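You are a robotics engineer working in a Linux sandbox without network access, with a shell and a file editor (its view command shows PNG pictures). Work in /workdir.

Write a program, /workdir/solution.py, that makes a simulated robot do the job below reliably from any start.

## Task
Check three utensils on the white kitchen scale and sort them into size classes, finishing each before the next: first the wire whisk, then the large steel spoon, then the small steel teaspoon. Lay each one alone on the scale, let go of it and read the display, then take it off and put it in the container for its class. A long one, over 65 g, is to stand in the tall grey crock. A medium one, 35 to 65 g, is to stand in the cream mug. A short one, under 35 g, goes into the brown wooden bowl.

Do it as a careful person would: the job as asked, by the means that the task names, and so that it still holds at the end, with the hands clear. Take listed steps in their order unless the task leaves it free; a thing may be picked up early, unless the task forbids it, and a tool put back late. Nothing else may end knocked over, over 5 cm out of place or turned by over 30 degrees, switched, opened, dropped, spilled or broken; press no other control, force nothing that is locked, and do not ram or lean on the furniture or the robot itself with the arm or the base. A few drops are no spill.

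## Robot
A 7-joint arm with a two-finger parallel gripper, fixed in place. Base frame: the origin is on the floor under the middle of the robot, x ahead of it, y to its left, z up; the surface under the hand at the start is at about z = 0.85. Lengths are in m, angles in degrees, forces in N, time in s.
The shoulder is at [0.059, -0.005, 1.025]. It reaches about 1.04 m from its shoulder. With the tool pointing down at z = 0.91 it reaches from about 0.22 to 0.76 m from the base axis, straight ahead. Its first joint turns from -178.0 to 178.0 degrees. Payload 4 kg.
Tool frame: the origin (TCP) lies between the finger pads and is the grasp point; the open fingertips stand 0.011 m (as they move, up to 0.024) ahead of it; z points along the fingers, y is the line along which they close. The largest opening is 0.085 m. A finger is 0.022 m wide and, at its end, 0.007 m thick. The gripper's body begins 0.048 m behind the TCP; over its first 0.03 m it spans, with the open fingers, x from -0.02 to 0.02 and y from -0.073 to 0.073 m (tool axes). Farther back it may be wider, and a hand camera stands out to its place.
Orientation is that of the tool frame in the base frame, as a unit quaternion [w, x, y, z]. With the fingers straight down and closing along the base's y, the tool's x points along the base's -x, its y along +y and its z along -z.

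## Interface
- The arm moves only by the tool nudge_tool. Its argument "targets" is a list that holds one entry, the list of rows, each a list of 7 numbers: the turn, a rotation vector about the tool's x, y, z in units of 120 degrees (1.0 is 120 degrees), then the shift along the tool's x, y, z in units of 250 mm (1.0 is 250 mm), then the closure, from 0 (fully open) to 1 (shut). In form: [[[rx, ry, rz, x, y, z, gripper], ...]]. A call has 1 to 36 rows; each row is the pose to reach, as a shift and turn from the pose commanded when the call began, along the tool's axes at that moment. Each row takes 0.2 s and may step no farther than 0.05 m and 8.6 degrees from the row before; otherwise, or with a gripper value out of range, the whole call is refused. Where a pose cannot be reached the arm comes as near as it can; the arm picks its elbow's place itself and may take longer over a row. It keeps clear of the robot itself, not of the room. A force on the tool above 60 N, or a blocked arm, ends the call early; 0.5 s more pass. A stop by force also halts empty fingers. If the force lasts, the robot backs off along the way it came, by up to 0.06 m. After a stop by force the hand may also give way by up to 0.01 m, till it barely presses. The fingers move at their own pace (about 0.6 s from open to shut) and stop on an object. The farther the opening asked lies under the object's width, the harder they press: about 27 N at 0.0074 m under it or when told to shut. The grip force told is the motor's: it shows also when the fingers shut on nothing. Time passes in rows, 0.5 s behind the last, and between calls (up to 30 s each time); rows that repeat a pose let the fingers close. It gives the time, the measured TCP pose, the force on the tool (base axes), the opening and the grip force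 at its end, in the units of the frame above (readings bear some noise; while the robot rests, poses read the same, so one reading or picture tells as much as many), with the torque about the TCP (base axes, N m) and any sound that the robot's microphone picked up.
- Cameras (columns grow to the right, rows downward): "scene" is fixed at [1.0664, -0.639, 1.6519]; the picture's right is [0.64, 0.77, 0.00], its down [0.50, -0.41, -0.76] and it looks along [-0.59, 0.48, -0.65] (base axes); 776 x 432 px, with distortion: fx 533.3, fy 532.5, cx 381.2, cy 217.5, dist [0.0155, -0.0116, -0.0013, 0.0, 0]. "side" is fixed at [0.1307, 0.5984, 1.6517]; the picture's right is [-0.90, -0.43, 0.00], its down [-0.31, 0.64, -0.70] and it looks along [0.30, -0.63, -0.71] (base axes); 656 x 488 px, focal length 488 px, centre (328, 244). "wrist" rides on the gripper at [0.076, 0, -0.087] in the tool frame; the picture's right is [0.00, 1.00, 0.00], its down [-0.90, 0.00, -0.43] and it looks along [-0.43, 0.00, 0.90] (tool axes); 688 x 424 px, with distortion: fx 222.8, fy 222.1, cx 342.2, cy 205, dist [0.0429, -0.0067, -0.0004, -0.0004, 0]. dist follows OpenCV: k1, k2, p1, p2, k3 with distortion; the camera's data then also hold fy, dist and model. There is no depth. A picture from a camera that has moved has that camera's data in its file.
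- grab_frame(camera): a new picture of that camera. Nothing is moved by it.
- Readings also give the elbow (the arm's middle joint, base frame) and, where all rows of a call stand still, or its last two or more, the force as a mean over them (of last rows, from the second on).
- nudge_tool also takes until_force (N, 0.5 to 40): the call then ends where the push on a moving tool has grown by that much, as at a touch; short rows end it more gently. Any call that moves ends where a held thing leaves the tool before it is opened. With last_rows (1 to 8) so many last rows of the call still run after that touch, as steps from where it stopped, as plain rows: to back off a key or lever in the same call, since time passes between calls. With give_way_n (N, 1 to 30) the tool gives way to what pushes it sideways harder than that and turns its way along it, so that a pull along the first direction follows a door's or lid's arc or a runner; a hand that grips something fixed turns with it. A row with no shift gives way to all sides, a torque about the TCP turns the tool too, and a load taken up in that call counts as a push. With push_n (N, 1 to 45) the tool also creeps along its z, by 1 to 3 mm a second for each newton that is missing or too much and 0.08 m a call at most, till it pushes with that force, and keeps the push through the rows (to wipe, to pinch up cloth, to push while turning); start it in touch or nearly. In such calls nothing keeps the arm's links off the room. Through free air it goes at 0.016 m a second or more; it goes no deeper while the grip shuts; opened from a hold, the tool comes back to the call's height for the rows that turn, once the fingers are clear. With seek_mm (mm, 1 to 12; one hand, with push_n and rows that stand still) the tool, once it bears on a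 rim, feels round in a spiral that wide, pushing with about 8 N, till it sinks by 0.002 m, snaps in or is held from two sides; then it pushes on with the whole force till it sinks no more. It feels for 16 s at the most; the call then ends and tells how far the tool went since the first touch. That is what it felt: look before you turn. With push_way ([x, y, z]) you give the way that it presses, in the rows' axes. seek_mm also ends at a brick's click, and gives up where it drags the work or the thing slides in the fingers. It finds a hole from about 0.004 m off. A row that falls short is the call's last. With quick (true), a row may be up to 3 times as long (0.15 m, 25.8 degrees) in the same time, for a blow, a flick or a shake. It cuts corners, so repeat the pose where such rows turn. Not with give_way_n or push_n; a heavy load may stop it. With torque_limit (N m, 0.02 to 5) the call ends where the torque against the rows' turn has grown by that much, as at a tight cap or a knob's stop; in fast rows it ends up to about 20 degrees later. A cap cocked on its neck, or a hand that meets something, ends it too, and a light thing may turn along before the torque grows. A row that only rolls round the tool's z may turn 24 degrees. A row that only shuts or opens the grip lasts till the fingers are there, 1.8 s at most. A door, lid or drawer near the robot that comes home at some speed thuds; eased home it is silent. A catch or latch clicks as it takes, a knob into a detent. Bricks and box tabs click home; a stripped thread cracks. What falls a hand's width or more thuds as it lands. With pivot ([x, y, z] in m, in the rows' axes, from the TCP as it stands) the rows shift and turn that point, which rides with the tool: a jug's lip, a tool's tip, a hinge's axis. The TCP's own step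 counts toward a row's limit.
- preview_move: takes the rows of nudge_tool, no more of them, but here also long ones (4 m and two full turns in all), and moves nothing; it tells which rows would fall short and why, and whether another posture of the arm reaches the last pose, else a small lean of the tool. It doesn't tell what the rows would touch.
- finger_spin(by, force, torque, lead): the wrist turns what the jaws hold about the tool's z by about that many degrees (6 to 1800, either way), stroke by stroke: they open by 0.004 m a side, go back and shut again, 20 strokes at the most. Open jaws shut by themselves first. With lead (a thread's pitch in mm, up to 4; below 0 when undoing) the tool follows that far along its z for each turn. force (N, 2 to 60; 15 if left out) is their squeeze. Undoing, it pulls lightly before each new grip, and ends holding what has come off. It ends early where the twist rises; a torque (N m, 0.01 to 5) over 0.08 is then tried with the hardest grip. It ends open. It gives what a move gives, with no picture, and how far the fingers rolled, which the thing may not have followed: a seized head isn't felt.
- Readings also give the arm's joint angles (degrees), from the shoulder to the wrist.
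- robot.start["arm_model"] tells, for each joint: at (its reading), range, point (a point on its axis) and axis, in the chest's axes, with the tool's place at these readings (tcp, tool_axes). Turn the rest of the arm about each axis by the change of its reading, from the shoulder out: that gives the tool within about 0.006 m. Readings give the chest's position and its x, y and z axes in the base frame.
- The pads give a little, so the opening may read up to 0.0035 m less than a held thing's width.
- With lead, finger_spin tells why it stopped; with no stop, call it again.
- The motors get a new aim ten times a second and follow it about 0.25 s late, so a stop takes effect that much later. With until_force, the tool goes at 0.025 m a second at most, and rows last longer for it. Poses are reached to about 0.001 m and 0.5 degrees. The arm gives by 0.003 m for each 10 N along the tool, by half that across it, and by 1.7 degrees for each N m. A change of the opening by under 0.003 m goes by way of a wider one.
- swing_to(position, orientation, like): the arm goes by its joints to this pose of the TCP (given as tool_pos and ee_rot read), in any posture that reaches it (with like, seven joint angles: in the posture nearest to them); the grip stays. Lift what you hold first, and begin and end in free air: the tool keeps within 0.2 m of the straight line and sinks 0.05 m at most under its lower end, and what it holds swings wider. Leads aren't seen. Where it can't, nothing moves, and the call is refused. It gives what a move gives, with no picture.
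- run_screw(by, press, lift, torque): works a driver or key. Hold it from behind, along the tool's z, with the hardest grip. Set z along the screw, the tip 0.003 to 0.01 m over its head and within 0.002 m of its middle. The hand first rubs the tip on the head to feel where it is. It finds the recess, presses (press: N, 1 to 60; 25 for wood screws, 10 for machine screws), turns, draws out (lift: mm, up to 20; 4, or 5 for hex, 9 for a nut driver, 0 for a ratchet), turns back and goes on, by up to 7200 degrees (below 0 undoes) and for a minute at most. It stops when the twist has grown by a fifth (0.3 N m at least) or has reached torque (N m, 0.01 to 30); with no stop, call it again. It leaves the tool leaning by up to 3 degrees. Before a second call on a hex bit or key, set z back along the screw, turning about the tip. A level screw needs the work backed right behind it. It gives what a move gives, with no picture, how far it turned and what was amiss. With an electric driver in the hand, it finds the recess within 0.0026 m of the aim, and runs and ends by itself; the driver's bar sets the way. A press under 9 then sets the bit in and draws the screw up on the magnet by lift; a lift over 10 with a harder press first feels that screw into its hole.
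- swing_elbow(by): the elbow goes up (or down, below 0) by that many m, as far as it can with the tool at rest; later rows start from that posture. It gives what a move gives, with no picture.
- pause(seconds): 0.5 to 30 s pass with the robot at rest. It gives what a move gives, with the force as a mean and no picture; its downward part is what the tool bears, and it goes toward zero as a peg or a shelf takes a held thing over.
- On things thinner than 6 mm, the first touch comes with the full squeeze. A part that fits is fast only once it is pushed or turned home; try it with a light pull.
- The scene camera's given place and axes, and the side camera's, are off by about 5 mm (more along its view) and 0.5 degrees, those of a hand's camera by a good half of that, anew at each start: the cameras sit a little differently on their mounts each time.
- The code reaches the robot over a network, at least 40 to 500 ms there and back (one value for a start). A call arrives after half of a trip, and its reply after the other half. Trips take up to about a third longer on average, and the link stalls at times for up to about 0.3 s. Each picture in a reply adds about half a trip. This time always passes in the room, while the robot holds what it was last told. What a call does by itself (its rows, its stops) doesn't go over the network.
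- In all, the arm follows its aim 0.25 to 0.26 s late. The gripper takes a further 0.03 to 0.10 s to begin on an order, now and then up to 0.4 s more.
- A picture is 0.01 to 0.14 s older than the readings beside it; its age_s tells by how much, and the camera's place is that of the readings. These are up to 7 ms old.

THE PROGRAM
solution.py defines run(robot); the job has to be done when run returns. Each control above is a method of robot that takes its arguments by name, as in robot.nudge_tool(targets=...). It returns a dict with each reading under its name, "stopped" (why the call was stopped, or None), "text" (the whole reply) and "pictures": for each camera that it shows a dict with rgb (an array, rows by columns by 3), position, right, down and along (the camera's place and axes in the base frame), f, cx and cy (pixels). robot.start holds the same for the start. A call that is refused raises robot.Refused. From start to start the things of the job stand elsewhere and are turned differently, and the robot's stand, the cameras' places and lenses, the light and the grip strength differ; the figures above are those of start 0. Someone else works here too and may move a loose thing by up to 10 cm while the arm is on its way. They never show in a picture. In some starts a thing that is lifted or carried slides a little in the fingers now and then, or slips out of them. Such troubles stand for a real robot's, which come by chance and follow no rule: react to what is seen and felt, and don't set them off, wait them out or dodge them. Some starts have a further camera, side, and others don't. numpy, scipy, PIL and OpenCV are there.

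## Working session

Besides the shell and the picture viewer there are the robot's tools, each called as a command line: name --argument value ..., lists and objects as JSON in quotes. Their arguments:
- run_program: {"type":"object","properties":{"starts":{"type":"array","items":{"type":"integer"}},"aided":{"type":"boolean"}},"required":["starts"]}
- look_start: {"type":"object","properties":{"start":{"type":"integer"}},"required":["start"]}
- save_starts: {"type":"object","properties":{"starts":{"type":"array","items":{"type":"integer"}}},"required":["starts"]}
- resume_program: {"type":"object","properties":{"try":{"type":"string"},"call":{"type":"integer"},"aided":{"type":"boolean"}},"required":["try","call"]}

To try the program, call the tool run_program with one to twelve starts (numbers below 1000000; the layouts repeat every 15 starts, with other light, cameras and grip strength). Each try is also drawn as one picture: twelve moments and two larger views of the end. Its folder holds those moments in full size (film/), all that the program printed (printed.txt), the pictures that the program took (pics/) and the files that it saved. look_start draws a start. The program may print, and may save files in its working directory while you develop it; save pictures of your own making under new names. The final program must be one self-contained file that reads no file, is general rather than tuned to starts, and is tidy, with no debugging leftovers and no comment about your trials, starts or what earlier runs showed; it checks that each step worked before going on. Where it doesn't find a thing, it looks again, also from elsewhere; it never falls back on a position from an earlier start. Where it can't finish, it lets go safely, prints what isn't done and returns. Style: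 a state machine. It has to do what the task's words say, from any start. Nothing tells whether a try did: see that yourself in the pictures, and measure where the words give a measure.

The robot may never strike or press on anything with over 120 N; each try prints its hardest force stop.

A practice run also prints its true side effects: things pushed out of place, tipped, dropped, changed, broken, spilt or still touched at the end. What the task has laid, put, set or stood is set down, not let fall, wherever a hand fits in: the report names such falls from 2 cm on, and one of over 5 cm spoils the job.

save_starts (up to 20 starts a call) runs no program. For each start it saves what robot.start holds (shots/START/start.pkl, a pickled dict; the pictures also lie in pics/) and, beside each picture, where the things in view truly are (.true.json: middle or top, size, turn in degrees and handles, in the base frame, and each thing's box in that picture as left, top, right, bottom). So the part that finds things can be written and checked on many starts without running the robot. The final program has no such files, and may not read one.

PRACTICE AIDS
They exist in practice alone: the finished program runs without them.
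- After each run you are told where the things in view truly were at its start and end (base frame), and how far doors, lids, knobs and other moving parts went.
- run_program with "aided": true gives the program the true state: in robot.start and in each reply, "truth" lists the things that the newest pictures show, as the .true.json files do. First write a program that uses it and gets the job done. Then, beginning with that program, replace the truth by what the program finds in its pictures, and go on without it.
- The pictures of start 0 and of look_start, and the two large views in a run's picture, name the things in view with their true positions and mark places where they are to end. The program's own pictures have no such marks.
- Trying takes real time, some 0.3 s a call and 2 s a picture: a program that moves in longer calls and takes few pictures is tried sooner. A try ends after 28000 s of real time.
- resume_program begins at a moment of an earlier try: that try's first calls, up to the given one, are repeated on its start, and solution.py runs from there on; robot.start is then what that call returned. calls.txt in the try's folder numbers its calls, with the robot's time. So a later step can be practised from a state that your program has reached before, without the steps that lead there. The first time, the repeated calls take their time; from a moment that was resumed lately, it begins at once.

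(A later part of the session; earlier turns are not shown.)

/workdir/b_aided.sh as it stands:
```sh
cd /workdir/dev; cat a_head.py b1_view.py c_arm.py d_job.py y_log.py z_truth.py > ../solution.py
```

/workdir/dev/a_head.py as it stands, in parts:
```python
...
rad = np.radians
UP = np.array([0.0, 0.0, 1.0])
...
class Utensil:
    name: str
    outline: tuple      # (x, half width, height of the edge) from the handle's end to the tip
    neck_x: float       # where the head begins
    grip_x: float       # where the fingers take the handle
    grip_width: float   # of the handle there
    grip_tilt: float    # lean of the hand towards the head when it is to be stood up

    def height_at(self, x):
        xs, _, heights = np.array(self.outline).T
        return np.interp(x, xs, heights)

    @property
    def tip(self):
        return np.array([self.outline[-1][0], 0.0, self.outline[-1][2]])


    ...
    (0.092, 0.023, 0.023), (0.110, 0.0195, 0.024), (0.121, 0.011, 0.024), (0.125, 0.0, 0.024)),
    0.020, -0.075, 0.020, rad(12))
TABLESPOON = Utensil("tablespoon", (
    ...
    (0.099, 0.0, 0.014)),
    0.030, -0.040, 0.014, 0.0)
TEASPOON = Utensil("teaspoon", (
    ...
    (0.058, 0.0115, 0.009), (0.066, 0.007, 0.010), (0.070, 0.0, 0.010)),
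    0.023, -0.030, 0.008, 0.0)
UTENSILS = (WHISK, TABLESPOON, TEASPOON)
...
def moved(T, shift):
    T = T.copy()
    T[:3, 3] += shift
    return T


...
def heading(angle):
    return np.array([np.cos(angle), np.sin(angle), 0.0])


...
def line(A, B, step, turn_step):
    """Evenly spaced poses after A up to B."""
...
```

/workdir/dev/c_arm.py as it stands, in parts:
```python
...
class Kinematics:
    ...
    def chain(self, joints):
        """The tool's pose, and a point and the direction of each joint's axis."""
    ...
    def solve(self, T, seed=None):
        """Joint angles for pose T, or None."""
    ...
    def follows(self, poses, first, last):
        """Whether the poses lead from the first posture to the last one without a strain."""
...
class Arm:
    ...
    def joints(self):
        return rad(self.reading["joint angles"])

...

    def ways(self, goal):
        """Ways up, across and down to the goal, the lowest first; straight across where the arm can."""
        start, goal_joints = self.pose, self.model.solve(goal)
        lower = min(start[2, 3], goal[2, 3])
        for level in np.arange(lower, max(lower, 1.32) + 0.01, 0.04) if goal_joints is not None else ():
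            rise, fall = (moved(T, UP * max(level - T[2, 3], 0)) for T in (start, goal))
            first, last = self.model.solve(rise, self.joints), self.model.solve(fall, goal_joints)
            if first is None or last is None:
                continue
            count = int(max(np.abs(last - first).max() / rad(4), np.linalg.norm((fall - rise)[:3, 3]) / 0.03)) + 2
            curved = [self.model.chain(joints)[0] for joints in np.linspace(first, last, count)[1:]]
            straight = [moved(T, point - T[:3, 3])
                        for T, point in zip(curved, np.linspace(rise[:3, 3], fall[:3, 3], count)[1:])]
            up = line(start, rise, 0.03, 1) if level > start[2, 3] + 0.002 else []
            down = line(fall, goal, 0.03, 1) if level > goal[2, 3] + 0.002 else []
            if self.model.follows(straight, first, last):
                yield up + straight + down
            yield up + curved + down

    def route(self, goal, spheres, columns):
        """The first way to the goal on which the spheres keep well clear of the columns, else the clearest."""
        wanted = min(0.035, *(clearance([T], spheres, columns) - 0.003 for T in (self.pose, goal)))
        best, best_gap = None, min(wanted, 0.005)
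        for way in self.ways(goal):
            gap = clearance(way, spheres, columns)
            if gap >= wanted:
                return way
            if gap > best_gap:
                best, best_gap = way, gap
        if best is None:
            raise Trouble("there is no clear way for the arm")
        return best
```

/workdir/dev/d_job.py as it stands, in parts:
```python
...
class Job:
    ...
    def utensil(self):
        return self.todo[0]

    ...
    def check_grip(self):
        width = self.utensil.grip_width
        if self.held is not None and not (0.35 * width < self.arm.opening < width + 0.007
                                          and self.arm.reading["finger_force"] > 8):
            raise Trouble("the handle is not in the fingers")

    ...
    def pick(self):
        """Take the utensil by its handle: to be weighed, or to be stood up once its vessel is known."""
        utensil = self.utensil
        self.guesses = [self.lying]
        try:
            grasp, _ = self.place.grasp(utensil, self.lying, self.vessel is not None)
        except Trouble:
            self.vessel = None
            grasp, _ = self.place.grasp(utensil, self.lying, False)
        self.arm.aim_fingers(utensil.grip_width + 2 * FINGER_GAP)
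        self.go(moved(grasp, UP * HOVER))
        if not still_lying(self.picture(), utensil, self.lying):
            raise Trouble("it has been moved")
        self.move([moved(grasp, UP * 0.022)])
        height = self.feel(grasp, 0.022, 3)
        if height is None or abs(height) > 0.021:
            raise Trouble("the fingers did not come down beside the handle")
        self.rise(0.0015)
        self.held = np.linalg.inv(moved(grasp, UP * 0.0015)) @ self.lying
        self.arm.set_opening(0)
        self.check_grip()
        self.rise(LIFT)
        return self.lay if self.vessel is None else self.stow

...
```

```bash
cd /workdir; grep -n "==\|PRINT\|MOVED" runs/008_start19/log.txt | sed -n '/teaspoon/,$p' | cut -c1-150 | tail -62 | head -24; echo; sed -n '/24 g/,$p' runs/008_start19/log.txt | cut -c1-200 | head -40; echo; grep -B4 -A5 "not in the fing" runs/008_start25/log.txt runs/008_start19/log.txt -h | cut -c1-260
```

```text
123:== choose teaspoon cpu 9.8
124:== check_scale teaspoon cpu 9.8
129:== locate teaspoon cpu 9.9
132:== pick teaspoon cpu 10.3
139:== lay teaspoon cpu 10.5
144:== weigh teaspoon cpu 10.7
147:   MOVED teaspoon [0.192 0.17  0.857] [0.6   0.064 0.875] 89.0 0
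151:PRINT teaspoon: 24 g, for the bowl
152:== inspect teaspoon cpu 10.8
156:== locate teaspoon cpu 11.0
159:== pick teaspoon cpu 11.1
166:== stow teaspoon cpu 11.2
167:PRINT teaspoon: there is no clear way for the arm
168:== recover teaspoon cpu 11.6
171:== locate teaspoon cpu 11.6
174:== pick teaspoon cpu 11.7
181:== stow teaspoon cpu 11.8
182:PRINT teaspoon: there is no clear way for the arm
183:== recover teaspoon cpu 12.1
186:== locate teaspoon cpu 12.1
189:== pick teaspoon cpu 12.2
196:== stow teaspoon cpu 12.3
197:PRINT teaspoon: there is no clear way for the arm
198:== recover teaspoon cpu 12.6

PRINT teaspoon: 24 g, for the bowl
== inspect teaspoon cpu 10.8
  mv inspect/look_at_vessel/go/move 322.1 [0.4949 0.4959 1.0606] [0.6, 0.3, -0.4] 0.0853 0.1 [ 60  31  21  69 -15  56  10] 
  pic 39 inspect/look_at_vessel wrist
  pic 40 inspect/vessel_from_afar scene
== locate teaspoon cpu 11.0
  mv locate/go/move 329.4 [ 0.6015 -0.0226  1.0063] [0.0, 0.0, 0.8] 0.0853 0.0 [ -6  37  16  66 -28  86 113] 
  pic 41 locate wrist
== pick teaspoon cpu 11.1
  mv pick/go/move 341.8 [0.5997 0.0337 0.9273] [1.7, 0.3, 0.0] 0.0265 0.0 [ 34  48  62  78 -42  78 -64] 
  pic 42 pick wrist
  mv pick/move 343.2 [0.5997 0.0336 0.9138] [0.2, -0.1, 0.3] 0.0265 0.1 [ 34  49  62  79 -42  77 -63] 
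  mv pick/feel 346.0 [0.5994 0.034  0.8916] [-0.7, 0.4, 0.9] 0.0265 0.0 [ 34  50  60  81 -44  74 -62] dz 0.0216 stopped in row 10: the force on the tool
  mv pick/rise/move 347.0 [0.5996 0.0342 0.8931] [-1.2, 0.2, 0.5] 0.0265 0.1 [ 34  50  60  81 -44  74 -62] 
  mv pick/rise/move 349.9 [0.6002 0.0339 0.9544] [-0.4, -0.1, 0.1] 0.0083 35.5 [ 34  46  62  75 -40  82 -65] 
== stow teaspoon cpu 11.2
PRINT teaspoon: there is no clear way for the arm
== recover teaspoon cpu 11.6
  mv recover/put_down 356.1 [0.6006 0.0337 0.893 ] [0.6, -0.8, 0.7] 0.0083 35.7 [ 34  50  60  81 -43  74 -62] dz 0.0430 stopped in row 17: the force on the tool
  mv recover/withdraw 359.2 [0.5992 0.034  0.951 ] [-0.9, -0.1, 0.1] 0.0399 0.1 [ 34  46  61  76 -39  81 -66] 
== locate teaspoon cpu 11.6
  mv locate/go/move 369.4 [ 0.599  -0.0223  1.0065] [0.7, 0.7, 1.2] 0.0852 0.0 [ -6  36  14  67 -27  85 112] 
  pic 43 locate wrist
== pick teaspoon cpu 11.7
  mv pick/go/move 381.8 [0.601  0.0332 0.9274] [-0.2, 0.7, -0.2] 0.0266 0.0 [ 34  46  60  78 -40  77 -65] 
  pic 44 pick wrist
  mv pick/move 383.2 [0.6008 0.0349 0.9144] [0.0, 0.0, 0.2] 0.0266 0.1 [ 33  48  59  79 -40  76 -64] 
  mv pick/feel 385.9 [0.6009 0.0337 0.8916] [-0.2, 0.5, 0.4] 0.0266 0.1 [ 33  49  59  81 -43  74 -63] dz 0.0216 stopped in row 10: the force on the tool
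  mv pick/rise/move 386.9 [0.6002 0.0337 0.8942] [0.4, -0.1, 0.3] 0.0266 0.1 [ 33  49  59  81 -43  74 -63] 
  mv pick/rise/move 389.6 [0.5995 0.0341 0.9542] [-0.9, 0.2, -0.6] 0.0083 35.4 [ 33  45  60  75 -39  81 -66] 
== stow teaspoon cpu 11.8
PRINT teaspoon: there is no clear way for the arm
== recover teaspoon cpu 12.1
  mv recover/put_down 395.8 [0.6005 0.0338 0.8938] [0.2, 0.3, 1.3] 0.0083 35.8 [ 33  49  59  81 -43  74 -63] dz 0.0438 stopped in row 17: the force on the tool
  mv recover/withdraw 398.9 [0.6013 0.0331 0.9501] [0.5, 0.4, -0.5] 0.0402 0.0 [ 33  45  60  76 -39  80 -66] 
== locate teaspoon cpu 12.1
  mv locate/go/move 409.2 [ 0.5988 -0.0211  1.0069] [0.2, 0.0, -0.5] 0.0852 0.0 [ -7  36  13  67 -27  85 110] 
  pic 45 locate wrist
== pick teaspoon cpu 12.2
  mv pick/go/move 421.6 [0.6011 0.0338 0.9272] [-0.3, -0.2, 0.9] 0.0258 0.0 [ 33  47  59  78 -39  77 -66] 

  mv pick/move 261.2 [0.3593 0.3209 0.8958] [-0.1, 0.6, 0.4] 0.0269 0.1 [ 25  31 -32 100  19  54  -2] 
  mv pick/feel 263.8 [0.3596 0.3195 0.8739] [-0.5, -0.1, 0.5] 0.0269 0.1 [ 26  33 -31 102  21  51  -3] dz 0.0219 stopped in row 10: the force on the tool
  mv pick/rise/move 264.6 [0.3595 0.3196 0.8747] [0.0, 1.2, 0.4] 0.0269 0.0 [ 26  33 -31 102  21  51  -3] 
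  mv pick/rise/move 266.9 [0.3592 0.3206 0.8997] [0.0, 0.2, 2.8] 0.0 34.9 [ 25  31 -32 100  19  55  -2] dz -0.0365 stopped in row 3: the held thing left the tool; the commanded pose is now the measured one
PRINT teaspoon: the handle is not in the fingers
== recover teaspoon cpu 12.5
  mv recover/withdraw 271.0 [0.359  0.3198 0.9503] [0.0, 0.4, 0.4] 0.0402 0.1 [ 24  27 -33  96  16  63   1] 
== locate teaspoon cpu 12.5
  mv locate/go/move 279.6 [0.3688 0.4331 0.9882] [0.0, -0.3, -0.6] 0.0853 0.1 [  65   46   10   51    4   99 -143] 
  pic 36 locate wrist
--
  pic 44 pick wrist
  mv pick/move 346.6 [0.4375 0.1174 0.9148] [0.4, -0.8, 0.6] 0.0262 0.1 [  1  22 -21 107  10  52 -52] 
  mv pick/feel 349.1 [0.4377 0.1181 0.8916] [-0.7, -0.5, -0.5] 0.0262 0.1 [  2  25 -20 109  11  49 -53] dz 0.0216 stopped in row 10: the force on the tool
  mv pick/rise/move 349.9 [0.4377 0.1181 0.8934] [-0.6, -0.3, 0.7] 0.0262 0.1 [  2  24 -20 108  11  49 -53] 
PRINT teaspoon: the handle is not in the fingers
== recover teaspoon cpu 13.5
  mv recover/put_down 353.5 [0.4378 0.1181 0.8946] [-0.2, -0.4, -0.8] 0.0027 38.3 [  2  24 -20 109  11  49 -53] dz 0.0446 stopped in row 2: the force on the tool 
  mv recover/withdraw 356.0 [0.4376 0.1175 0.9512] [0.4, -0.9, -0.6] 0.04 0.1 [  1  19 -21 103   8  59 -50] 
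== locate teaspoon cpu 13.5
  mv locate/go/move 366.4 [0.46   0.0616 1.0059] [-1.0, -0.4, 0.3] 0.0852 0.1 [-40  38 -64  86  15  82 102] 
--
  mv pick/move 544.7 [0.5936 0.0471 0.9139] [0.1, 0.4, -0.1] 0.0268 0.1 [ 28  41  42  80 -28  69 -18] 
  mv pick/feel 547.4 [0.5936 0.0488 0.8917] [-0.2, -0.2, 0.8] 0.0265 0.0 [ 28  43  41  82 -28  66 -18] dz 0.0217 stopped in row 10: the force on the tool
  mv pick/rise/move 548.4 [0.5935 0.0486 0.8936] [-0.3, -0.5, 0.9] 0.0265 0.1 [ 28  43  41  82 -28  66 -18] 
  mv pick/rise/move 551.5 [0.5928 0.0489 0.9546] [0.3, -0.5, -0.7] 0.0027 30.9 [ 28  39  42  76 -25  74 -21] 
PRINT teaspoon: the handle is not in the fingers
== recover teaspoon cpu 14.1
  mv recover/put_down 557.4 [0.5934 0.0483 0.8966] [-0.4, -0.9, 0.6] 0.0027 30.2 [ 27  42  40  81 -27  66 -19] dz 0.0466 stopped in row 17: the force on the tool
  mv recover/withdraw 560.4 [0.5944 0.0489 0.9504] [0.3, -0.1, -0.5] 0.0399 0.1 [ 27  39  40  76 -25  74 -21] 
== locate teaspoon cpu 14.1
  mv locate/go/move 569.4 [ 0.6047 -0.0118  1.0058] [0.1, -0.2, -0.5] 0.0847 0.1 [-11  43   0  54 -16  95 126] 
```

View /workdir/runs/008_start19/film.png

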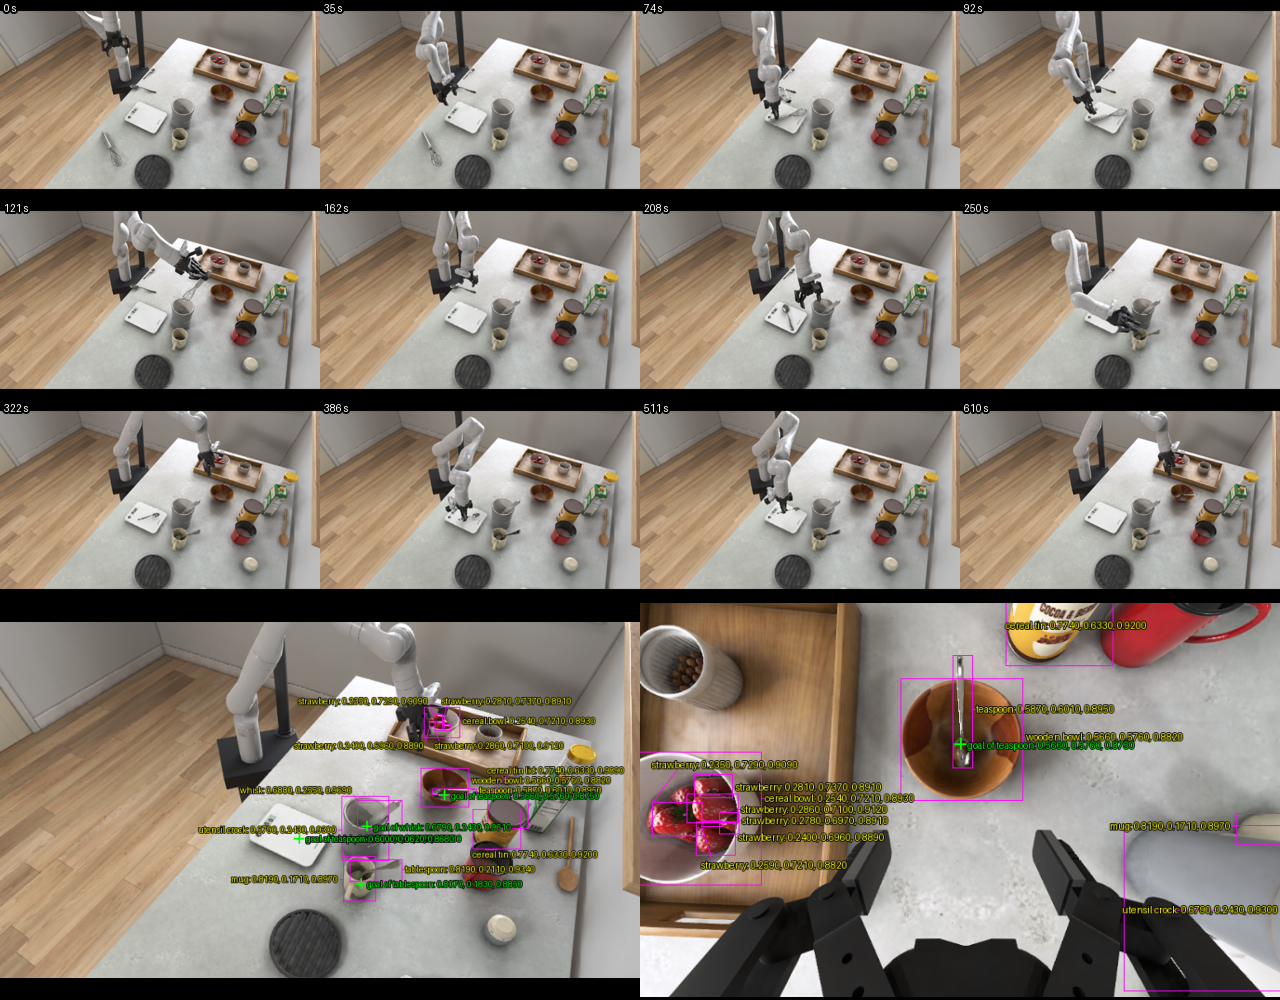

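```bash
cd /workdir; python3 - <<'E'
s=open('dev/c_arm.py').read()
a=s.index('    def ways(self'); b=s.index('    def route(self')
s=s[:a]+'''    def ways(self, goal):
        """Ways up, across and down to the goal, the lowest first: straight, bent towards the robot, or by the joints."""
        start = self.pose
        start_joints, goal_joints = self.model.solve(start), self.model.solve(goal)
        if start_joints is None or abs(start_joints[6] - self.joints[6]) > rad(170):
            start_joints = self.joints
        lower = min(start[2, 3], goal[2, 3])
        for level in np.arange(lower, max(lower, 1.32) + 0.01, 0.04) if goal_joints is not None else ():
            rise, fall = (moved(T, UP * max(level - T[2, 3], 0)) for T in (start, goal))
            first, last = self.model.solve(rise, start_joints), self.model.solve(fall, goal_joints)
            if first is None or last is None:
                continue
            up = line(start, rise, 0.03, 1) if level > start[2, 3] + 0.002 else []
            down = line(fall, goal, 0.03, 1) if level > goal[2, 3] + 0.002 else []
            count = int(max(np.abs(last - first).max() / rad(4), np.linalg.norm((fall - rise)[:3, 3]) / 0.03)) + 1
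            shares = np.arange(1, count + 1) / count
            curved = [self.model.chain(first + share * (last - first))[0] for share in shares]
            inward = -heading((first[0] + last[0]) / 2)
            for bend in (0.0, 0.1):
                points = rise[:3, 3] + np.outer(shares, (fall - rise)[:3, 3]) + np.outer(bend * np.sin(np.pi * shares), inward)
                across = [moved(T, point - T[:3, 3]) for T, point in zip(curved, points)]
                if self.model.follows(across, first, last):
                    yield up + across + down
            yield up + curved + down

'''+s[b:]
open('dev/c_arm.py','w').write(s)
s=open('dev/a_head.py').read()
s=s.replace('''    grip_width: float   # of the handle there
''','''    grip_width: float   # of the handle there
    thickness: float    # of the handle there
''').replace("0.020, rad(12)","0.020, 0.020, rad(12)").replace("0.014, 0.0)","0.014, 0.003, 0.0)").replace("0.008, 0.0)","0.008, 0.0025, 0.0)")
open('dev/a_head.py','w').write(s)
s=open('dev/d_job.py').read()
s=s.replace('''        width = self.utensil.grip_width
        if self.held is not None and not (0.35 * width < self.arm.opening < width + 0.007
                                          and self.arm.reading["finger_force"] > 8):
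''','''        fits = 0.5 * self.utensil.thickness < self.arm.opening < self.utensil.grip_width + 0.007
        if self.held is not None and not (fits and self.arm.reading["finger_force"] > 8):
''').replace("self.rise(0.0015)","self.rise(0.001)").replace("UP * 0.0015","UP * 0.001")
open('dev/d_job.py','w').write(s)
E
grep -n "0.020, 0.020\|0.003, 0.0)\|0.0025, 0.0)" dev/a_head.py; sh b_aided.sh
```

```text
54:    0.020, -0.075, 0.020, 0.020, rad(12))
60:    0.030, -0.040, 0.014, 0.003, 0.0)
65:    0.023, -0.030, 0.008, 0.0025, 0.0)
```

run_program --starts '[15,16,18,20,21,22,23,24,26,27,28,29]' --aided true

```text
start 15: the program ran to its end; ended at 366 s after 155 calls; force stops 0; side effects: none; picture: runs/009_start15/film.png
truly, at the start (base frame, m): whisk middle [0.34, -0.492, 0.873], turned -10.0 degrees; kitchen scale pan top [0.468, -0.148, 0.868], turned -90.0 degrees; utensil crock middle [0.802, 0.189, 0.93], turned 22.0 degrees; tablespoon middle [0.311, 0.059, 0.859], turned -68.0 degrees; mug middle [0.784, -0.17, 0.897], turned 100.0 degrees; teaspoon middle [0.349, 0.244, 0.857], turned -123.0 degrees; wooden bowl middle [0.549, 0.177, 0.882], turned -157.0 degrees; kitchen scale middle [0.45, -0.148, 0.859], turned -90.0 degrees; kitchen scale tare button middle [0.364, -0.203, 0.869], slid to -0.0 (shut 0.0, open 0.002)
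truly, at the end (base frame, m): whisk middle [0.816, 0.192, 0.97], turned -165.0 degrees; kitchen scale pan top [0.468, -0.148, 0.868], turned -90.0 degrees; utensil crock middle [0.802, 0.189, 0.93], turned 22.0 degrees; tablespoon middle [0.816, -0.197, 0.934], turned 167.0 degrees; mug middle [0.784, -0.17, 0.897], turned 100.0 degrees; teaspoon middle [0.582, 0.189, 0.895], turned -158.0 degrees; wooden bowl middle [0.55, 0.177, 0.882], turned -154.0 degrees; kitchen scale middle [0.45, -0.148, 0.859], turned -90.0 degrees; kitchen scale tare button middle [0.364, -0.203, 0.869], slid to -0.0 (shut 0.0, open 0.002)
truly, parts that move: kitchen scale tare button slides from 0 (shut) to 2 (open) mm: -0 at the start, -0 to -0 on the way, -0 at the end; left hot plate heat dial turns from 210 (shut) to 0 (open) degrees: 210 at the start, 210 to 210 on the way, 210 at the end; dial turns from 0 (shut) to 355 (open) degrees: 0 at the start, 0 to 0 on the way, 0 at the end; right hot plate heat dial turns from 210 (shut) to 0 (open) degrees: 210 at the start, 210 to 210 on the way, 210 at the end
whisk: 75 g, for the crock
whisk: in the crock
tablespoon: 46 g, for the mug
tablespoon: in the mug
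teaspoon: 24 g, for the bowl
teaspoon: in the bowl

start 16: the program ran to its end; ended at 369 s after 159 calls; force stops 0; side effects: none; picture: runs/009_start16/film.png
truly, at the start (base frame, m): whisk middle [0.583, -0.024, 0.873], turned 90.0 degrees; kitchen scale pan top [0.445, 0.217, 0.868], turned -45.0 degrees; utensil crock middle [0.441, 0.654, 0.93], turned 52.0 degrees; tablespoon middle [0.235, 0.306, 0.859], turned 32.0 degrees; mug middle [0.692, 0.335, 0.897], turned 123.0 degrees; teaspoon middle [0.133, 0.424, 0.857], turned 26.0 degrees; wooden bowl middle [0.242, 0.564, 0.882], turned 47.0 degrees
truly, at the end (base frame, m): whisk middle [0.454, 0.676, 0.978], turned -122.0 degrees; kitchen scale pan top [0.445, 0.217, 0.868], turned -45.0 degrees; utensil crock middle [0.441, 0.654, 0.93], turned 52.0 degrees; tablespoon middle [0.729, 0.334, 0.934], turned -153.0 degrees; mug middle [0.692, 0.335, 0.897], turned 123.0 degrees; teaspoon middle [0.245, 0.599, 0.895], turned -97.0 degrees; wooden bowl middle [0.241, 0.566, 0.881], turned 43.0 degrees; kitchen scale middle [0.432, 0.205, 0.859], turned -45.0 degrees
truly, parts that move: kitchen scale tare button slides from 0 (shut) to 2 (open) mm: -0 at the start, -0 to -0 on the way, -0 at the end; left hot plate heat dial turns from 210 (shut) to 0 (open) degrees: 210 at the start, 210 to 210 on the way, 210 at the end; dial turns from 0 (shut) to 355 (open) degrees: 0 at the start, 0 to 0 on the way, 0 at the end; right hot plate heat dial turns from 210 (shut) to 0 (open) degrees: 210 at the start, 210 to 210 on the way, 210 at the end
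whisk: 75 g, for the crock
whisk: in the crock
tablespoon: 46 g, for the mug
tablespoon: in the mug
teaspoon: a move was stopped
teaspoon: 24 g, for the bowl
teaspoon: in the bowl

start 18: the program ran to its end; ended at 501 s after 250 calls; force stops 0; side effects: none; picture: runs/009_start18/film.png
truly, at the start (base frame, m): whisk middle [0.356, -0.166, 0.873], turned 84.0 degrees; kitchen scale pan top [0.34, 0.15, 0.868], turned -90.0 degrees; utensil crock middle [0.665, 0.23, 0.93], turned -180.0 degrees; tablespoon middle [0.252, 0.33, 0.859], turned 0.0 degrees; mug middle [0.545, 0.083, 0.897], turned -46.0 degrees; teaspoon middle [0.32, 0.624, 0.857], turned 135.0 degrees; wooden bowl middle [0.614, 0.511, 0.882], turned -172.0 degrees; trivet middle [0.527, -0.125, 0.859], turned -86.0 degrees; kitchen scale tare button middle [0.236, 0.095, 0.869], slid to -0.0 (shut 0.0, open 0.002); kitchen scale middle [0.322, 0.15, 0.859], turned -90.0 degrees
truly, at the end (base frame, m): whisk middle [0.345, -0.062, 0.87], turned 112.0 degrees; kitchen scale pan top [0.34, 0.15, 0.868], turned -90.0 degrees; utensil crock middle [0.665, 0.23, 0.93], turned -180.0 degrees; tablespoon middle [0.252, 0.33, 0.859], turned 0.0 degrees; mug middle [0.545, 0.083, 0.897], turned -46.0 degrees; teaspoon middle [0.32, 0.624, 0.857], turned 135.0 degrees; wooden bowl middle [0.614, 0.511, 0.882], turned -172.0 degrees
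truly, parts that move: kitchen scale tare button slides from 0 (shut) to 2 (open) mm: -0 at the start, -0 to -0 on the way, -0 at the end; left hot plate heat dial turns from 210 (shut) to 0 (open) degrees: 210 at the start, 210 to 210 on the way, 210 at the end
whisk: a move was stopped
whisk: a move was stopped
whisk: the handle is not in the fingers
whisk: it was not found
whisk: it was not found
whisk: it was not found
whisk: it was not found
whisk: it was not found
whisk: it was not found
whisk: it was not found
whisk: it was not found
whisk: it was not found
whisk: it was not found
whisk: it was not found
whisk: it was not found
Not done: whisk, tablespoon, teaspoon

start 20: the program ran to its end; ended at 460 s after 212 calls; force stops 0; side effects: none; picture: runs/009_start20/film.png
truly, at the start (base frame, m): whisk middle [0.298, -0.446, 0.873], turned -116.0 degrees; kitchen scale pan top [0.468, -0.193, 0.868], turned -90.0 degrees; utensil crock middle [0.695, 0.052, 0.93], turned -160.0 degrees; tablespoon middle [0.442, -0.03, 0.859], turned 7.0 degrees; mug middle [0.7, -0.271, 0.897], turned -90.0 degrees; teaspoon middle [0.354, 0.163, 0.857], turned -50.0 degrees; wooden bowl middle [0.528, 0.233, 0.882], turned -180.0 degrees; kitchen scale tare button middle [0.364, -0.248, 0.869], slid to -0.0 (shut 0.0, open 0.002); kitchen scale middle [0.45, -0.193, 0.859], turned -90.0 degrees
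truly, at the end (base frame, m): whisk middle [0.709, 0.051, 0.97], turned -179.0 degrees; kitchen scale pan top [0.468, -0.193, 0.868], turned -90.0 degrees; utensil crock middle [0.695, 0.052, 0.93], turned -160.0 degrees; tablespoon middle [0.73, -0.261, 0.934], turned 157.0 degrees; mug middle [0.7, -0.271, 0.897], turned -90.0 degrees; teaspoon middle [0.548, 0.255, 0.894], turned -165.0 degrees; wooden bowl middle [0.529, 0.233, 0.882], turned 179.0 degrees; kitchen scale middle [0.45, -0.193, 0.859], turned -90.0 degrees; strawberry middle [0.663, 0.522, 0.889], turned -154.0 degrees; strawberry middle [0.704, 0.499, 0.912], turned 106.0 degrees
truly, parts that move: kitchen scale tare button slides from 0 (shut) to 2 (open) mm: -0 at the start, -0 to -0 on the way, -0 at the end; left hot plate heat dial turns from 210 (shut) to 0 (open) degrees: 210 at the start, 210 to 210 on the way, 210 at the end
whisk: 75 g, for the crock
whisk: in the crock
tablespoon: it has been moved
tablespoon: 46 g, for the mug
tablespoon: the handle is not in the fingers
tablespoon: in the mug
teaspoon: the handle is not in the fingers
teaspoon: the handle is not in the fingers
teaspoon: 24 g, for the bowl
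teaspoon: in the bowl

start 21: the program ran to its end; ended at 357 s after 159 calls; force stops 0; side effects: none; picture: runs/009_start21/film.png
truly, at the start (base frame, m): whisk middle [0.416, -0.115, 0.873], turned -117.0 degrees; kitchen scale pan top [0.468, 0.173, 0.868], turned -90.0 degrees; utensil crock middle [0.726, 0.263, 0.93], turned -137.0 degrees; tablespoon middle [0.397, 0.373, 0.859], turned 4.0 degrees; mug middle [0.745, 0.058, 0.897], turned -1.0 degrees; teaspoon middle [0.39, 0.669, 0.857], turned -66.0 degrees; wooden bowl middle [0.595, 0.547, 0.882], turned 14.0 degrees; kitchen scale tare button middle [0.364, 0.118, 0.869], slid to -0.0 (shut 0.0, open 0.002); kitchen scale middle [0.45, 0.173, 0.859], turned -90.0 degrees
truly, at the end (base frame, m): whisk middle [0.741, 0.264, 0.97], turned -163.0 degrees; kitchen scale pan top [0.468, 0.173, 0.868], turned -90.0 degrees; utensil crock middle [0.726, 0.263, 0.93], turned -137.0 degrees; tablespoon middle [0.757, 0.063, 0.934], turned -176.0 degrees; mug middle [0.745, 0.058, 0.897], turned -1.0 degrees; teaspoon middle [0.62, 0.573, 0.896], turned -134.0 degrees; wooden bowl middle [0.596, 0.548, 0.882], turned 14.0 degrees; kitchen scale middle [0.45, 0.173, 0.859], turned -90.0 degrees; kitchen scale tare button middle [0.364, 0.118, 0.869], slid to -0.0 (shut 0.0, open 0.002)
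truly, parts that move: kitchen scale tare button slides from 0 (shut) to 2 (open) mm: -0 at the start, -0 to -0 on the way, -0 at the end; left hot plate heat dial turns from 210 (shut) to 0 (open) degrees: 210 at the start, 210 to 210 on the way, 210 at the end; dial turns from 0 (shut) to 355 (open) degrees: 0 at the start, 0 to 0 on the way, 0 at the end; right hot plate heat dial turns from 210 (shut) to 0 (open) degrees: 210 at the start, 210 to 210 on the way, 210 at the end
whisk: 75 g, for the crock
whisk: in the crock
tablespoon: 46 g, for the mug
tablespoon: it has been moved
tablespoon: in the mug
teaspoon: 24 g, for the bowl
teaspoon: in the bowl

start 22: the program ran to its end; ended at 360 s after 153 calls; force stops 0; side effects: none; picture: runs/009_start22/film.png
truly, at the start (base frame, m): whisk middle [0.319, -0.462, 0.873], turned -52.0 degrees; kitchen scale pan top [0.418, -0.088, 0.868], turned -90.0 degrees; utensil crock middle [0.785, 0.225, 0.93], turned -81.0 degrees; tablespoon middle [0.289, 0.156, 0.859], turned -124.0 degrees; mug middle [0.622, -0.131, 0.897], turned 116.0 degrees; teaspoon middle [0.369, 0.311, 0.857], turned -169.0 degrees; wooden bowl middle [0.548, 0.137, 0.882], turned 131.0 degrees
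truly, at the end (base frame, m): whisk middle [0.797, 0.232, 0.97], turned -157.0 degrees; kitchen scale pan top [0.418, -0.088, 0.868], turned -90.0 degrees; utensil crock middle [0.785, 0.225, 0.93], turned -81.0 degrees; tablespoon middle [0.659, -0.156, 0.934], turned 165.0 degrees; mug middle [0.622, -0.131, 0.897], turned 116.0 degrees; teaspoon middle [0.585, 0.148, 0.897], turned -164.0 degrees; wooden bowl middle [0.548, 0.137, 0.882], turned 131.0 degrees; kitchen scale middle [0.4, -0.088, 0.859], turned -90.0 degrees; kitchen scale tare button middle [0.314, -0.143, 0.869], slid to -0.0 (shut 0.0, open 0.002)
truly, parts that move: kitchen scale tare button slides from 0 (shut) to 2 (open) mm: -0 at the start, -0 to -0 on the way, -0 at the end; right hot plate heat dial turns from 210 (shut) to 0 (open) degrees: 210 at the start, 210 to 210 on the way, 210 at the end; dial turns from 0 (shut) to 355 (open) degrees: 0 at the start, 0 to 0 on the way, 0 at the end; left hot plate heat dial turns from 210 (shut) to 0 (open) degrees: 210 at the start, 210 to 210 on the way, 210 at the end
whisk: 75 g, for the crock
whisk: in the crock
tablespoon: 46 g, for the mug
tablespoon: in the mug
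teaspoon: 24 g, for the bowl
teaspoon: in the bowl

start 23: the program ran to its end; ended at 385 s after 153 calls; force stops 0; side effects: none; picture: runs/009_start23/film.png
truly, at the start (base frame, m): whisk middle [0.302, -0.562, 0.873], turned 89.0 degrees; kitchen scale pan top [0.427, -0.2, 0.868], turned -90.0 degrees; utensil crock middle [0.597, -0.017, 0.93], turned -115.0 degrees; tablespoon middle [0.294, -0.003, 0.859], turned 95.0 degrees; mug middle [0.752, -0.267, 0.897], turned 150.0 degrees; teaspoon middle [0.426, 0.062, 0.857], turned -161.0 degrees; wooden bowl middle [0.735, 0.235, 0.882], turned 160.0 degrees; kitchen scale tare button middle [0.323, -0.255, 0.869], slid to -0.0 (shut 0.0, open 0.002); kitchen scale middle [0.409, -0.2, 0.859], turned -90.0 degrees
truly, at the end (base frame, m): whisk middle [0.611, -0.019, 0.97], turned 174.0 degrees; kitchen scale pan top [0.427, -0.2, 0.868], turned -90.0 degrees; utensil crock middle [0.597, -0.017, 0.93], turned -115.0 degrees; tablespoon middle [0.796, -0.286, 0.934], turned 155.0 degrees; mug middle [0.752, -0.267, 0.897], turned 150.0 degrees; teaspoon middle [0.77, 0.247, 0.896], turned -166.0 degrees; wooden bowl middle [0.736, 0.238, 0.882], turned 155.0 degrees; cereal tin lid middle [0.995, 0.2, 0.989], turned -84.0 degrees; cereal tin middle [0.995, 0.2, 0.92], turned -84.0 degrees; strawberry middle [0.704, 0.599, 0.912], turned 106.0 degrees; strawberry middle [0.69, 0.596, 0.891], turned 153.0 degrees; enamel milk pot middle [0.946, -0.078, 0.9], turned -115.0 degrees
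truly, parts that move: kitchen scale tare button slides from 0 (shut) to 2 (open) mm: -0 at the start, -0 to -0 on the way, -0 at the end; left hot plate heat dial turns from 210 (shut) to 0 (open) degrees: 210 at the start, 210 to 210 on the way, 210 at the end; dial turns from 0 (shut) to 355 (open) degrees: 0 at the start, 0 to 0 on the way, 0 at the end; right hot plate heat dial turns from 210 (shut) to 0 (open) degrees: 210 at the start, 210 to 210 on the way, 210 at the end
whisk: 75 g, for the crock
whisk: in the crock
tablespoon: 46 g, for the mug
tablespoon: in the mug
teaspoon: 24 g, for the bowl
teaspoon: in the bowl

start 24: the program ran to its end; ended at 364 s after 151 calls; force stops 0; side effects: none; picture: runs/009_start24/film.png
truly, at the start (base frame, m): whisk middle [0.296, -0.518, 0.873], turned 38.0 degrees; kitchen scale pan top [0.418, -0.255, 0.868], turned -90.0 degrees; utensil crock middle [0.637, -0.185, 0.93], turned 167.0 degrees; tablespoon middle [0.411, -0.042, 0.859], turned -177.0 degrees; mug middle [0.65, -0.333, 0.897], turned -90.0 degrees; teaspoon middle [0.298, 0.207, 0.857], turned 15.0 degrees; wooden bowl middle [0.709, 0.062, 0.882], turned 156.0 degrees
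truly, at the end (base frame, m): whisk middle [0.651, -0.186, 0.97], turned 165.0 degrees; kitchen scale pan top [0.418, -0.255, 0.868], turned -90.0 degrees; utensil crock middle [0.637, -0.185, 0.93], turned 167.0 degrees; tablespoon middle [0.678, -0.304, 0.934], turned -163.0 degrees; mug middle [0.65, -0.333, 0.897], turned -90.0 degrees; teaspoon middle [0.742, 0.067, 0.895], turned -173.0 degrees; wooden bowl middle [0.711, 0.062, 0.882], turned 159.0 degrees; cereal tin lid middle [0.945, 0.05, 0.989], turned -84.0 degrees; cereal tin middle [0.945, 0.05, 0.92], turned -84.0 degrees; enamel milk pot middle [0.937, -0.133, 0.9], turned -115.0 degrees; kitchen scale middle [0.4, -0.255, 0.859], turned -90.0 degrees; strawberry middle [0.654, 0.449, 0.912], turned 106.0 degrees; strawberry middle [0.64, 0.446, 0.891], turned 153.0 degrees
truly, parts that move: kitchen scale tare button slides from 0 (shut) to 2 (open) mm: -0 at the start, -0 to -0 on the way, -0 at the end; left hot plate heat dial turns from 210 (shut) to 0 (open) degrees: 210 at the start, 210 to 210 on the way, 210 at the end; dial turns from 0 (shut) to 355 (open) degrees: 0 at the start, 0 to 0 on the way, 0 at the end
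whisk: 75 g, for the crock
whisk: in the crock
tablespoon: 46 g, for the mug
tablespoon: in the mug
teaspoon: 24 g, for the bowl
teaspoon: in the bowl

start 26: the program ran to its end; ended at 431 s after 187 calls; force stops 0; side effects: none; picture: runs/009_start26/film.png
truly, at the start (base frame, m): whisk middle [0.321, -0.397, 0.873], turned -130.0 degrees; kitchen scale pan top [0.468, -0.104, 0.868], turned -90.0 degrees; utensil crock middle [0.803, 0.19, 0.93], turned 150.0 degrees; tablespoon middle [0.384, 0.294, 0.859], turned 166.0 degrees; mug middle [0.7, -0.182, 0.897], turned -90.0 degrees; teaspoon middle [0.295, 0.061, 0.857], turned -123.0 degrees; wooden bowl middle [0.552, 0.118, 0.882], turned 4.0 degrees; kitchen scale tare button middle [0.364, -0.159, 0.869], slid to -0.0 (shut 0.0, open 0.002); kitchen scale middle [0.45, -0.104, 0.859], turned -90.0 degrees
truly, at the end (base frame, m): whisk middle [0.816, 0.195, 0.97], turned -165.0 degrees; kitchen scale pan top [0.468, -0.104, 0.868], turned -90.0 degrees; utensil crock middle [0.803, 0.19, 0.93], turned 150.0 degrees; tablespoon middle [0.73, -0.168, 0.934], turned 167.0 degrees; mug middle [0.7, -0.182, 0.897], turned -90.0 degrees; teaspoon middle [0.585, 0.125, 0.895], turned -168.0 degrees; wooden bowl middle [0.553, 0.119, 0.882], turned 3.0 degrees; kitchen scale middle [0.45, -0.104, 0.859], turned -90.0 degrees; kitchen scale tare button middle [0.364, -0.159, 0.869], slid to -0.0 (shut 0.0, open 0.002)
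truly, parts that move: kitchen scale tare button slides from 0 (shut) to 2 (open) mm: -0 at the start, -0 to -0 on the way, -0 at the end; dial turns from 0 (shut) to 355 (open) degrees: 0 at the start, 0 to 0 on the way, 0 at the end; left hot plate heat dial turns from 210 (shut) to 0 (open) degrees: 210 at the start, 210 to 210 on the way, 210 at the end
whisk: 75 g, for the crock
whisk: in the crock
tablespoon: the handle is not in the fingers
tablespoon: 46 g, for the mug
tablespoon: the handle is not in the fingers
tablespoon: in the mug
teaspoon: 24 g, for the bowl
teaspoon: in the bowl

start 27: the program ran to its end; ended at 410 s after 244 calls; force stops 0; side effects: none; picture: runs/009_start27/film.png
truly, at the start (base frame, m): whisk middle [0.711, -0.091, 0.873], turned -33.0 degrees; kitchen scale pan top [0.495, 0.167, 0.868], turned -45.0 degrees; utensil crock middle [0.631, 0.443, 0.93], turned 57.0 degrees; tablespoon middle [0.312, 0.107, 0.859], turned 129.0 degrees; mug middle [0.755, 0.265, 0.897], turned -130.0 degrees; teaspoon middle [0.161, 0.474, 0.857], turned 145.0 degrees; wooden bowl middle [0.379, 0.639, 0.882], turned 146.0 degrees; kitchen scale tare button middle [0.46, 0.055, 0.869], slid to -0.0 (shut 0.0, open 0.002); kitchen scale middle [0.482, 0.154, 0.859], turned -45.0 degrees
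truly, at the end (base frame, m): whisk middle [0.715, -0.076, 0.871], turned -32.0 degrees; kitchen scale pan top [0.495, 0.167, 0.868], turned -45.0 degrees; utensil crock middle [0.631, 0.443, 0.93], turned 57.0 degrees; tablespoon middle [0.312, 0.107, 0.859], turned 129.0 degrees; mug middle [0.755, 0.265, 0.897], turned -130.0 degrees; teaspoon middle [0.161, 0.474, 0.857], turned 145.0 degrees; wooden bowl middle [0.379, 0.639, 0.882], turned 146.0 degrees
truly, parts that move: kitchen scale tare button slides from 0 (shut) to 2 (open) mm: -0 at the start, -0 to -0 on the way, -0 at the end
whisk: the handle is not in the fingers
whisk: it was not found
whisk: it was not found
whisk: it was not found
whisk: it was not found
whisk: it was not found
whisk: it was not found
whisk: it was not found
whisk: it was not found
whisk: it was not found
whisk: it was not found
whisk: it was not found
whisk: it was not found
whisk: it was not found
whisk: it was not found
Not done: whisk, tablespoon, teaspoon

start 28: the program ran to its end; ended at 497 s after 209 calls; force stops 0; side effects: none; picture: runs/009_start28/film.png
truly, at the start (base frame, m): whisk middle [0.651, -0.138, 0.873], turned -162.0 degrees; kitchen scale pan top [0.505, 0.157, 0.868], turned -45.0 degrees; utensil crock middle [0.594, 0.395, 0.93], turned -99.0 degrees; tablespoon middle [0.287, 0.294, 0.859], turned -30.0 degrees; mug middle [0.716, 0.242, 0.897], turned 126.0 degrees; teaspoon middle [0.204, 0.49, 0.857], turned -27.0 degrees; wooden bowl middle [0.451, 0.661, 0.882], turned -14.0 degrees; kitchen scale tare button middle [0.47, 0.045, 0.869], slid to -0.0 (shut 0.0, open 0.002); kitchen scale middle [0.492, 0.144, 0.859], turned -45.0 degrees
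truly, at the end (base frame, m): whisk middle [0.608, 0.399, 0.969], turned -152.0 degrees; kitchen scale pan top [0.505, 0.157, 0.868], turned -45.0 degrees; utensil crock middle [0.594, 0.395, 0.93], turned -99.0 degrees; tablespoon middle [0.756, 0.236, 0.934], turned -159.0 degrees; mug middle [0.716, 0.242, 0.897], turned 126.0 degrees; teaspoon middle [0.469, 0.69, 0.895], turned -124.0 degrees; wooden bowl middle [0.451, 0.662, 0.882], turned -17.0 degrees; cereal tin lid middle [0.562, 0.845, 0.989], turned -39.0 degrees; cereal tin middle [0.562, 0.845, 0.92], turned -39.0 degrees; enamel milk pot middle [0.785, 0.61, 0.9], turned -70.0 degrees
truly, parts that move: kitchen scale tare button slides from 0 (shut) to 2 (open) mm: -0 at the start, -0 to -0 on the way, -0 at the end; left hot plate heat dial turns from 210 (shut) to 0 (open) degrees: 210 at the start, 210 to 210 on the way, 210 at the end; dial turns from 0 (shut) to 355 (open) degrees: 0 at the start, 0 to 0 on the way, 0 at the end; right hot plate heat dial turns from 210 (shut) to 0 (open) degrees: 210 at the start, 210 to 210 on the way, 210 at the end
whisk: 75 g, for the crock
whisk: in the crock
tablespoon: the handle is not in the fingers
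tablespoon: the handle is not in the fingers
tablespoon: 46 g, for the mug
tablespoon: in the mug
teaspoon: the handle is not in the fingers
teaspoon: 24 g, for the bowl
teaspoon: in the bowl

start 29: the program ran to its end; ended at 319 s after 153 calls; force stops 0; side effects: none; picture: runs/009_start29/film.png
truly, at the start (base frame, m): whisk middle [0.567, -0.096, 0.873], turned -5.0 degrees; kitchen scale pan top [0.484, 0.178, 0.868], turned -45.0 degrees; utensil crock middle [0.644, 0.461, 0.93], turned 36.0 degrees; tablespoon middle [0.306, 0.107, 0.859], turned 129.0 degrees; mug middle [0.703, 0.287, 0.897], turned -45.0 degrees; teaspoon middle [0.356, 0.339, 0.857], turned 28.0 degrees; wooden bowl middle [0.417, 0.525, 0.882], turned -131.0 degrees; kitchen scale tare button middle [0.45, 0.065, 0.869], slid to -0.0 (shut 0.0, open 0.002)
truly, at the end (base frame, m): whisk middle [0.657, 0.467, 0.969], turned -149.0 degrees; kitchen scale pan top [0.484, 0.178, 0.868], turned -45.0 degrees; utensil crock middle [0.644, 0.461, 0.93], turned 36.0 degrees; tablespoon middle [0.718, 0.312, 0.934], turned -152.0 degrees; mug middle [0.703, 0.287, 0.897], turned -45.0 degrees; teaspoon middle [0.439, 0.552, 0.895], turned -127.0 degrees; wooden bowl middle [0.418, 0.527, 0.882], turned -135.0 degrees; kitchen scale middle [0.472, 0.165, 0.859], turned -45.0 degrees; kitchen scale tare button middle [0.45, 0.065, 0.869], slid to -0.0 (shut 0.0, open 0.002); cereal tin lid middle [0.633, 0.775, 0.989], turned -39.0 degrees
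truly, parts that move: kitchen scale tare button slides from 0 (shut) to 2 (open) mm: -0 at the start, -0 to -0 on the way, -0 at the end; dial turns from 0 (shut) to 355 (open) degrees: 0 at the start, 0 to 0 on the way, 0 at the end; left hot plate heat dial turns from 210 (shut) to 0 (open) degrees: 210 at the start, 210 to 210 on the way, 210 at the end
whisk: 75 g, for the crock
whisk: in the crock
tablespoon: 46 g, for the mug
tablespoon: in the mug
teaspoon: 24 g, for the bowl
teaspoon: in the bowl
```

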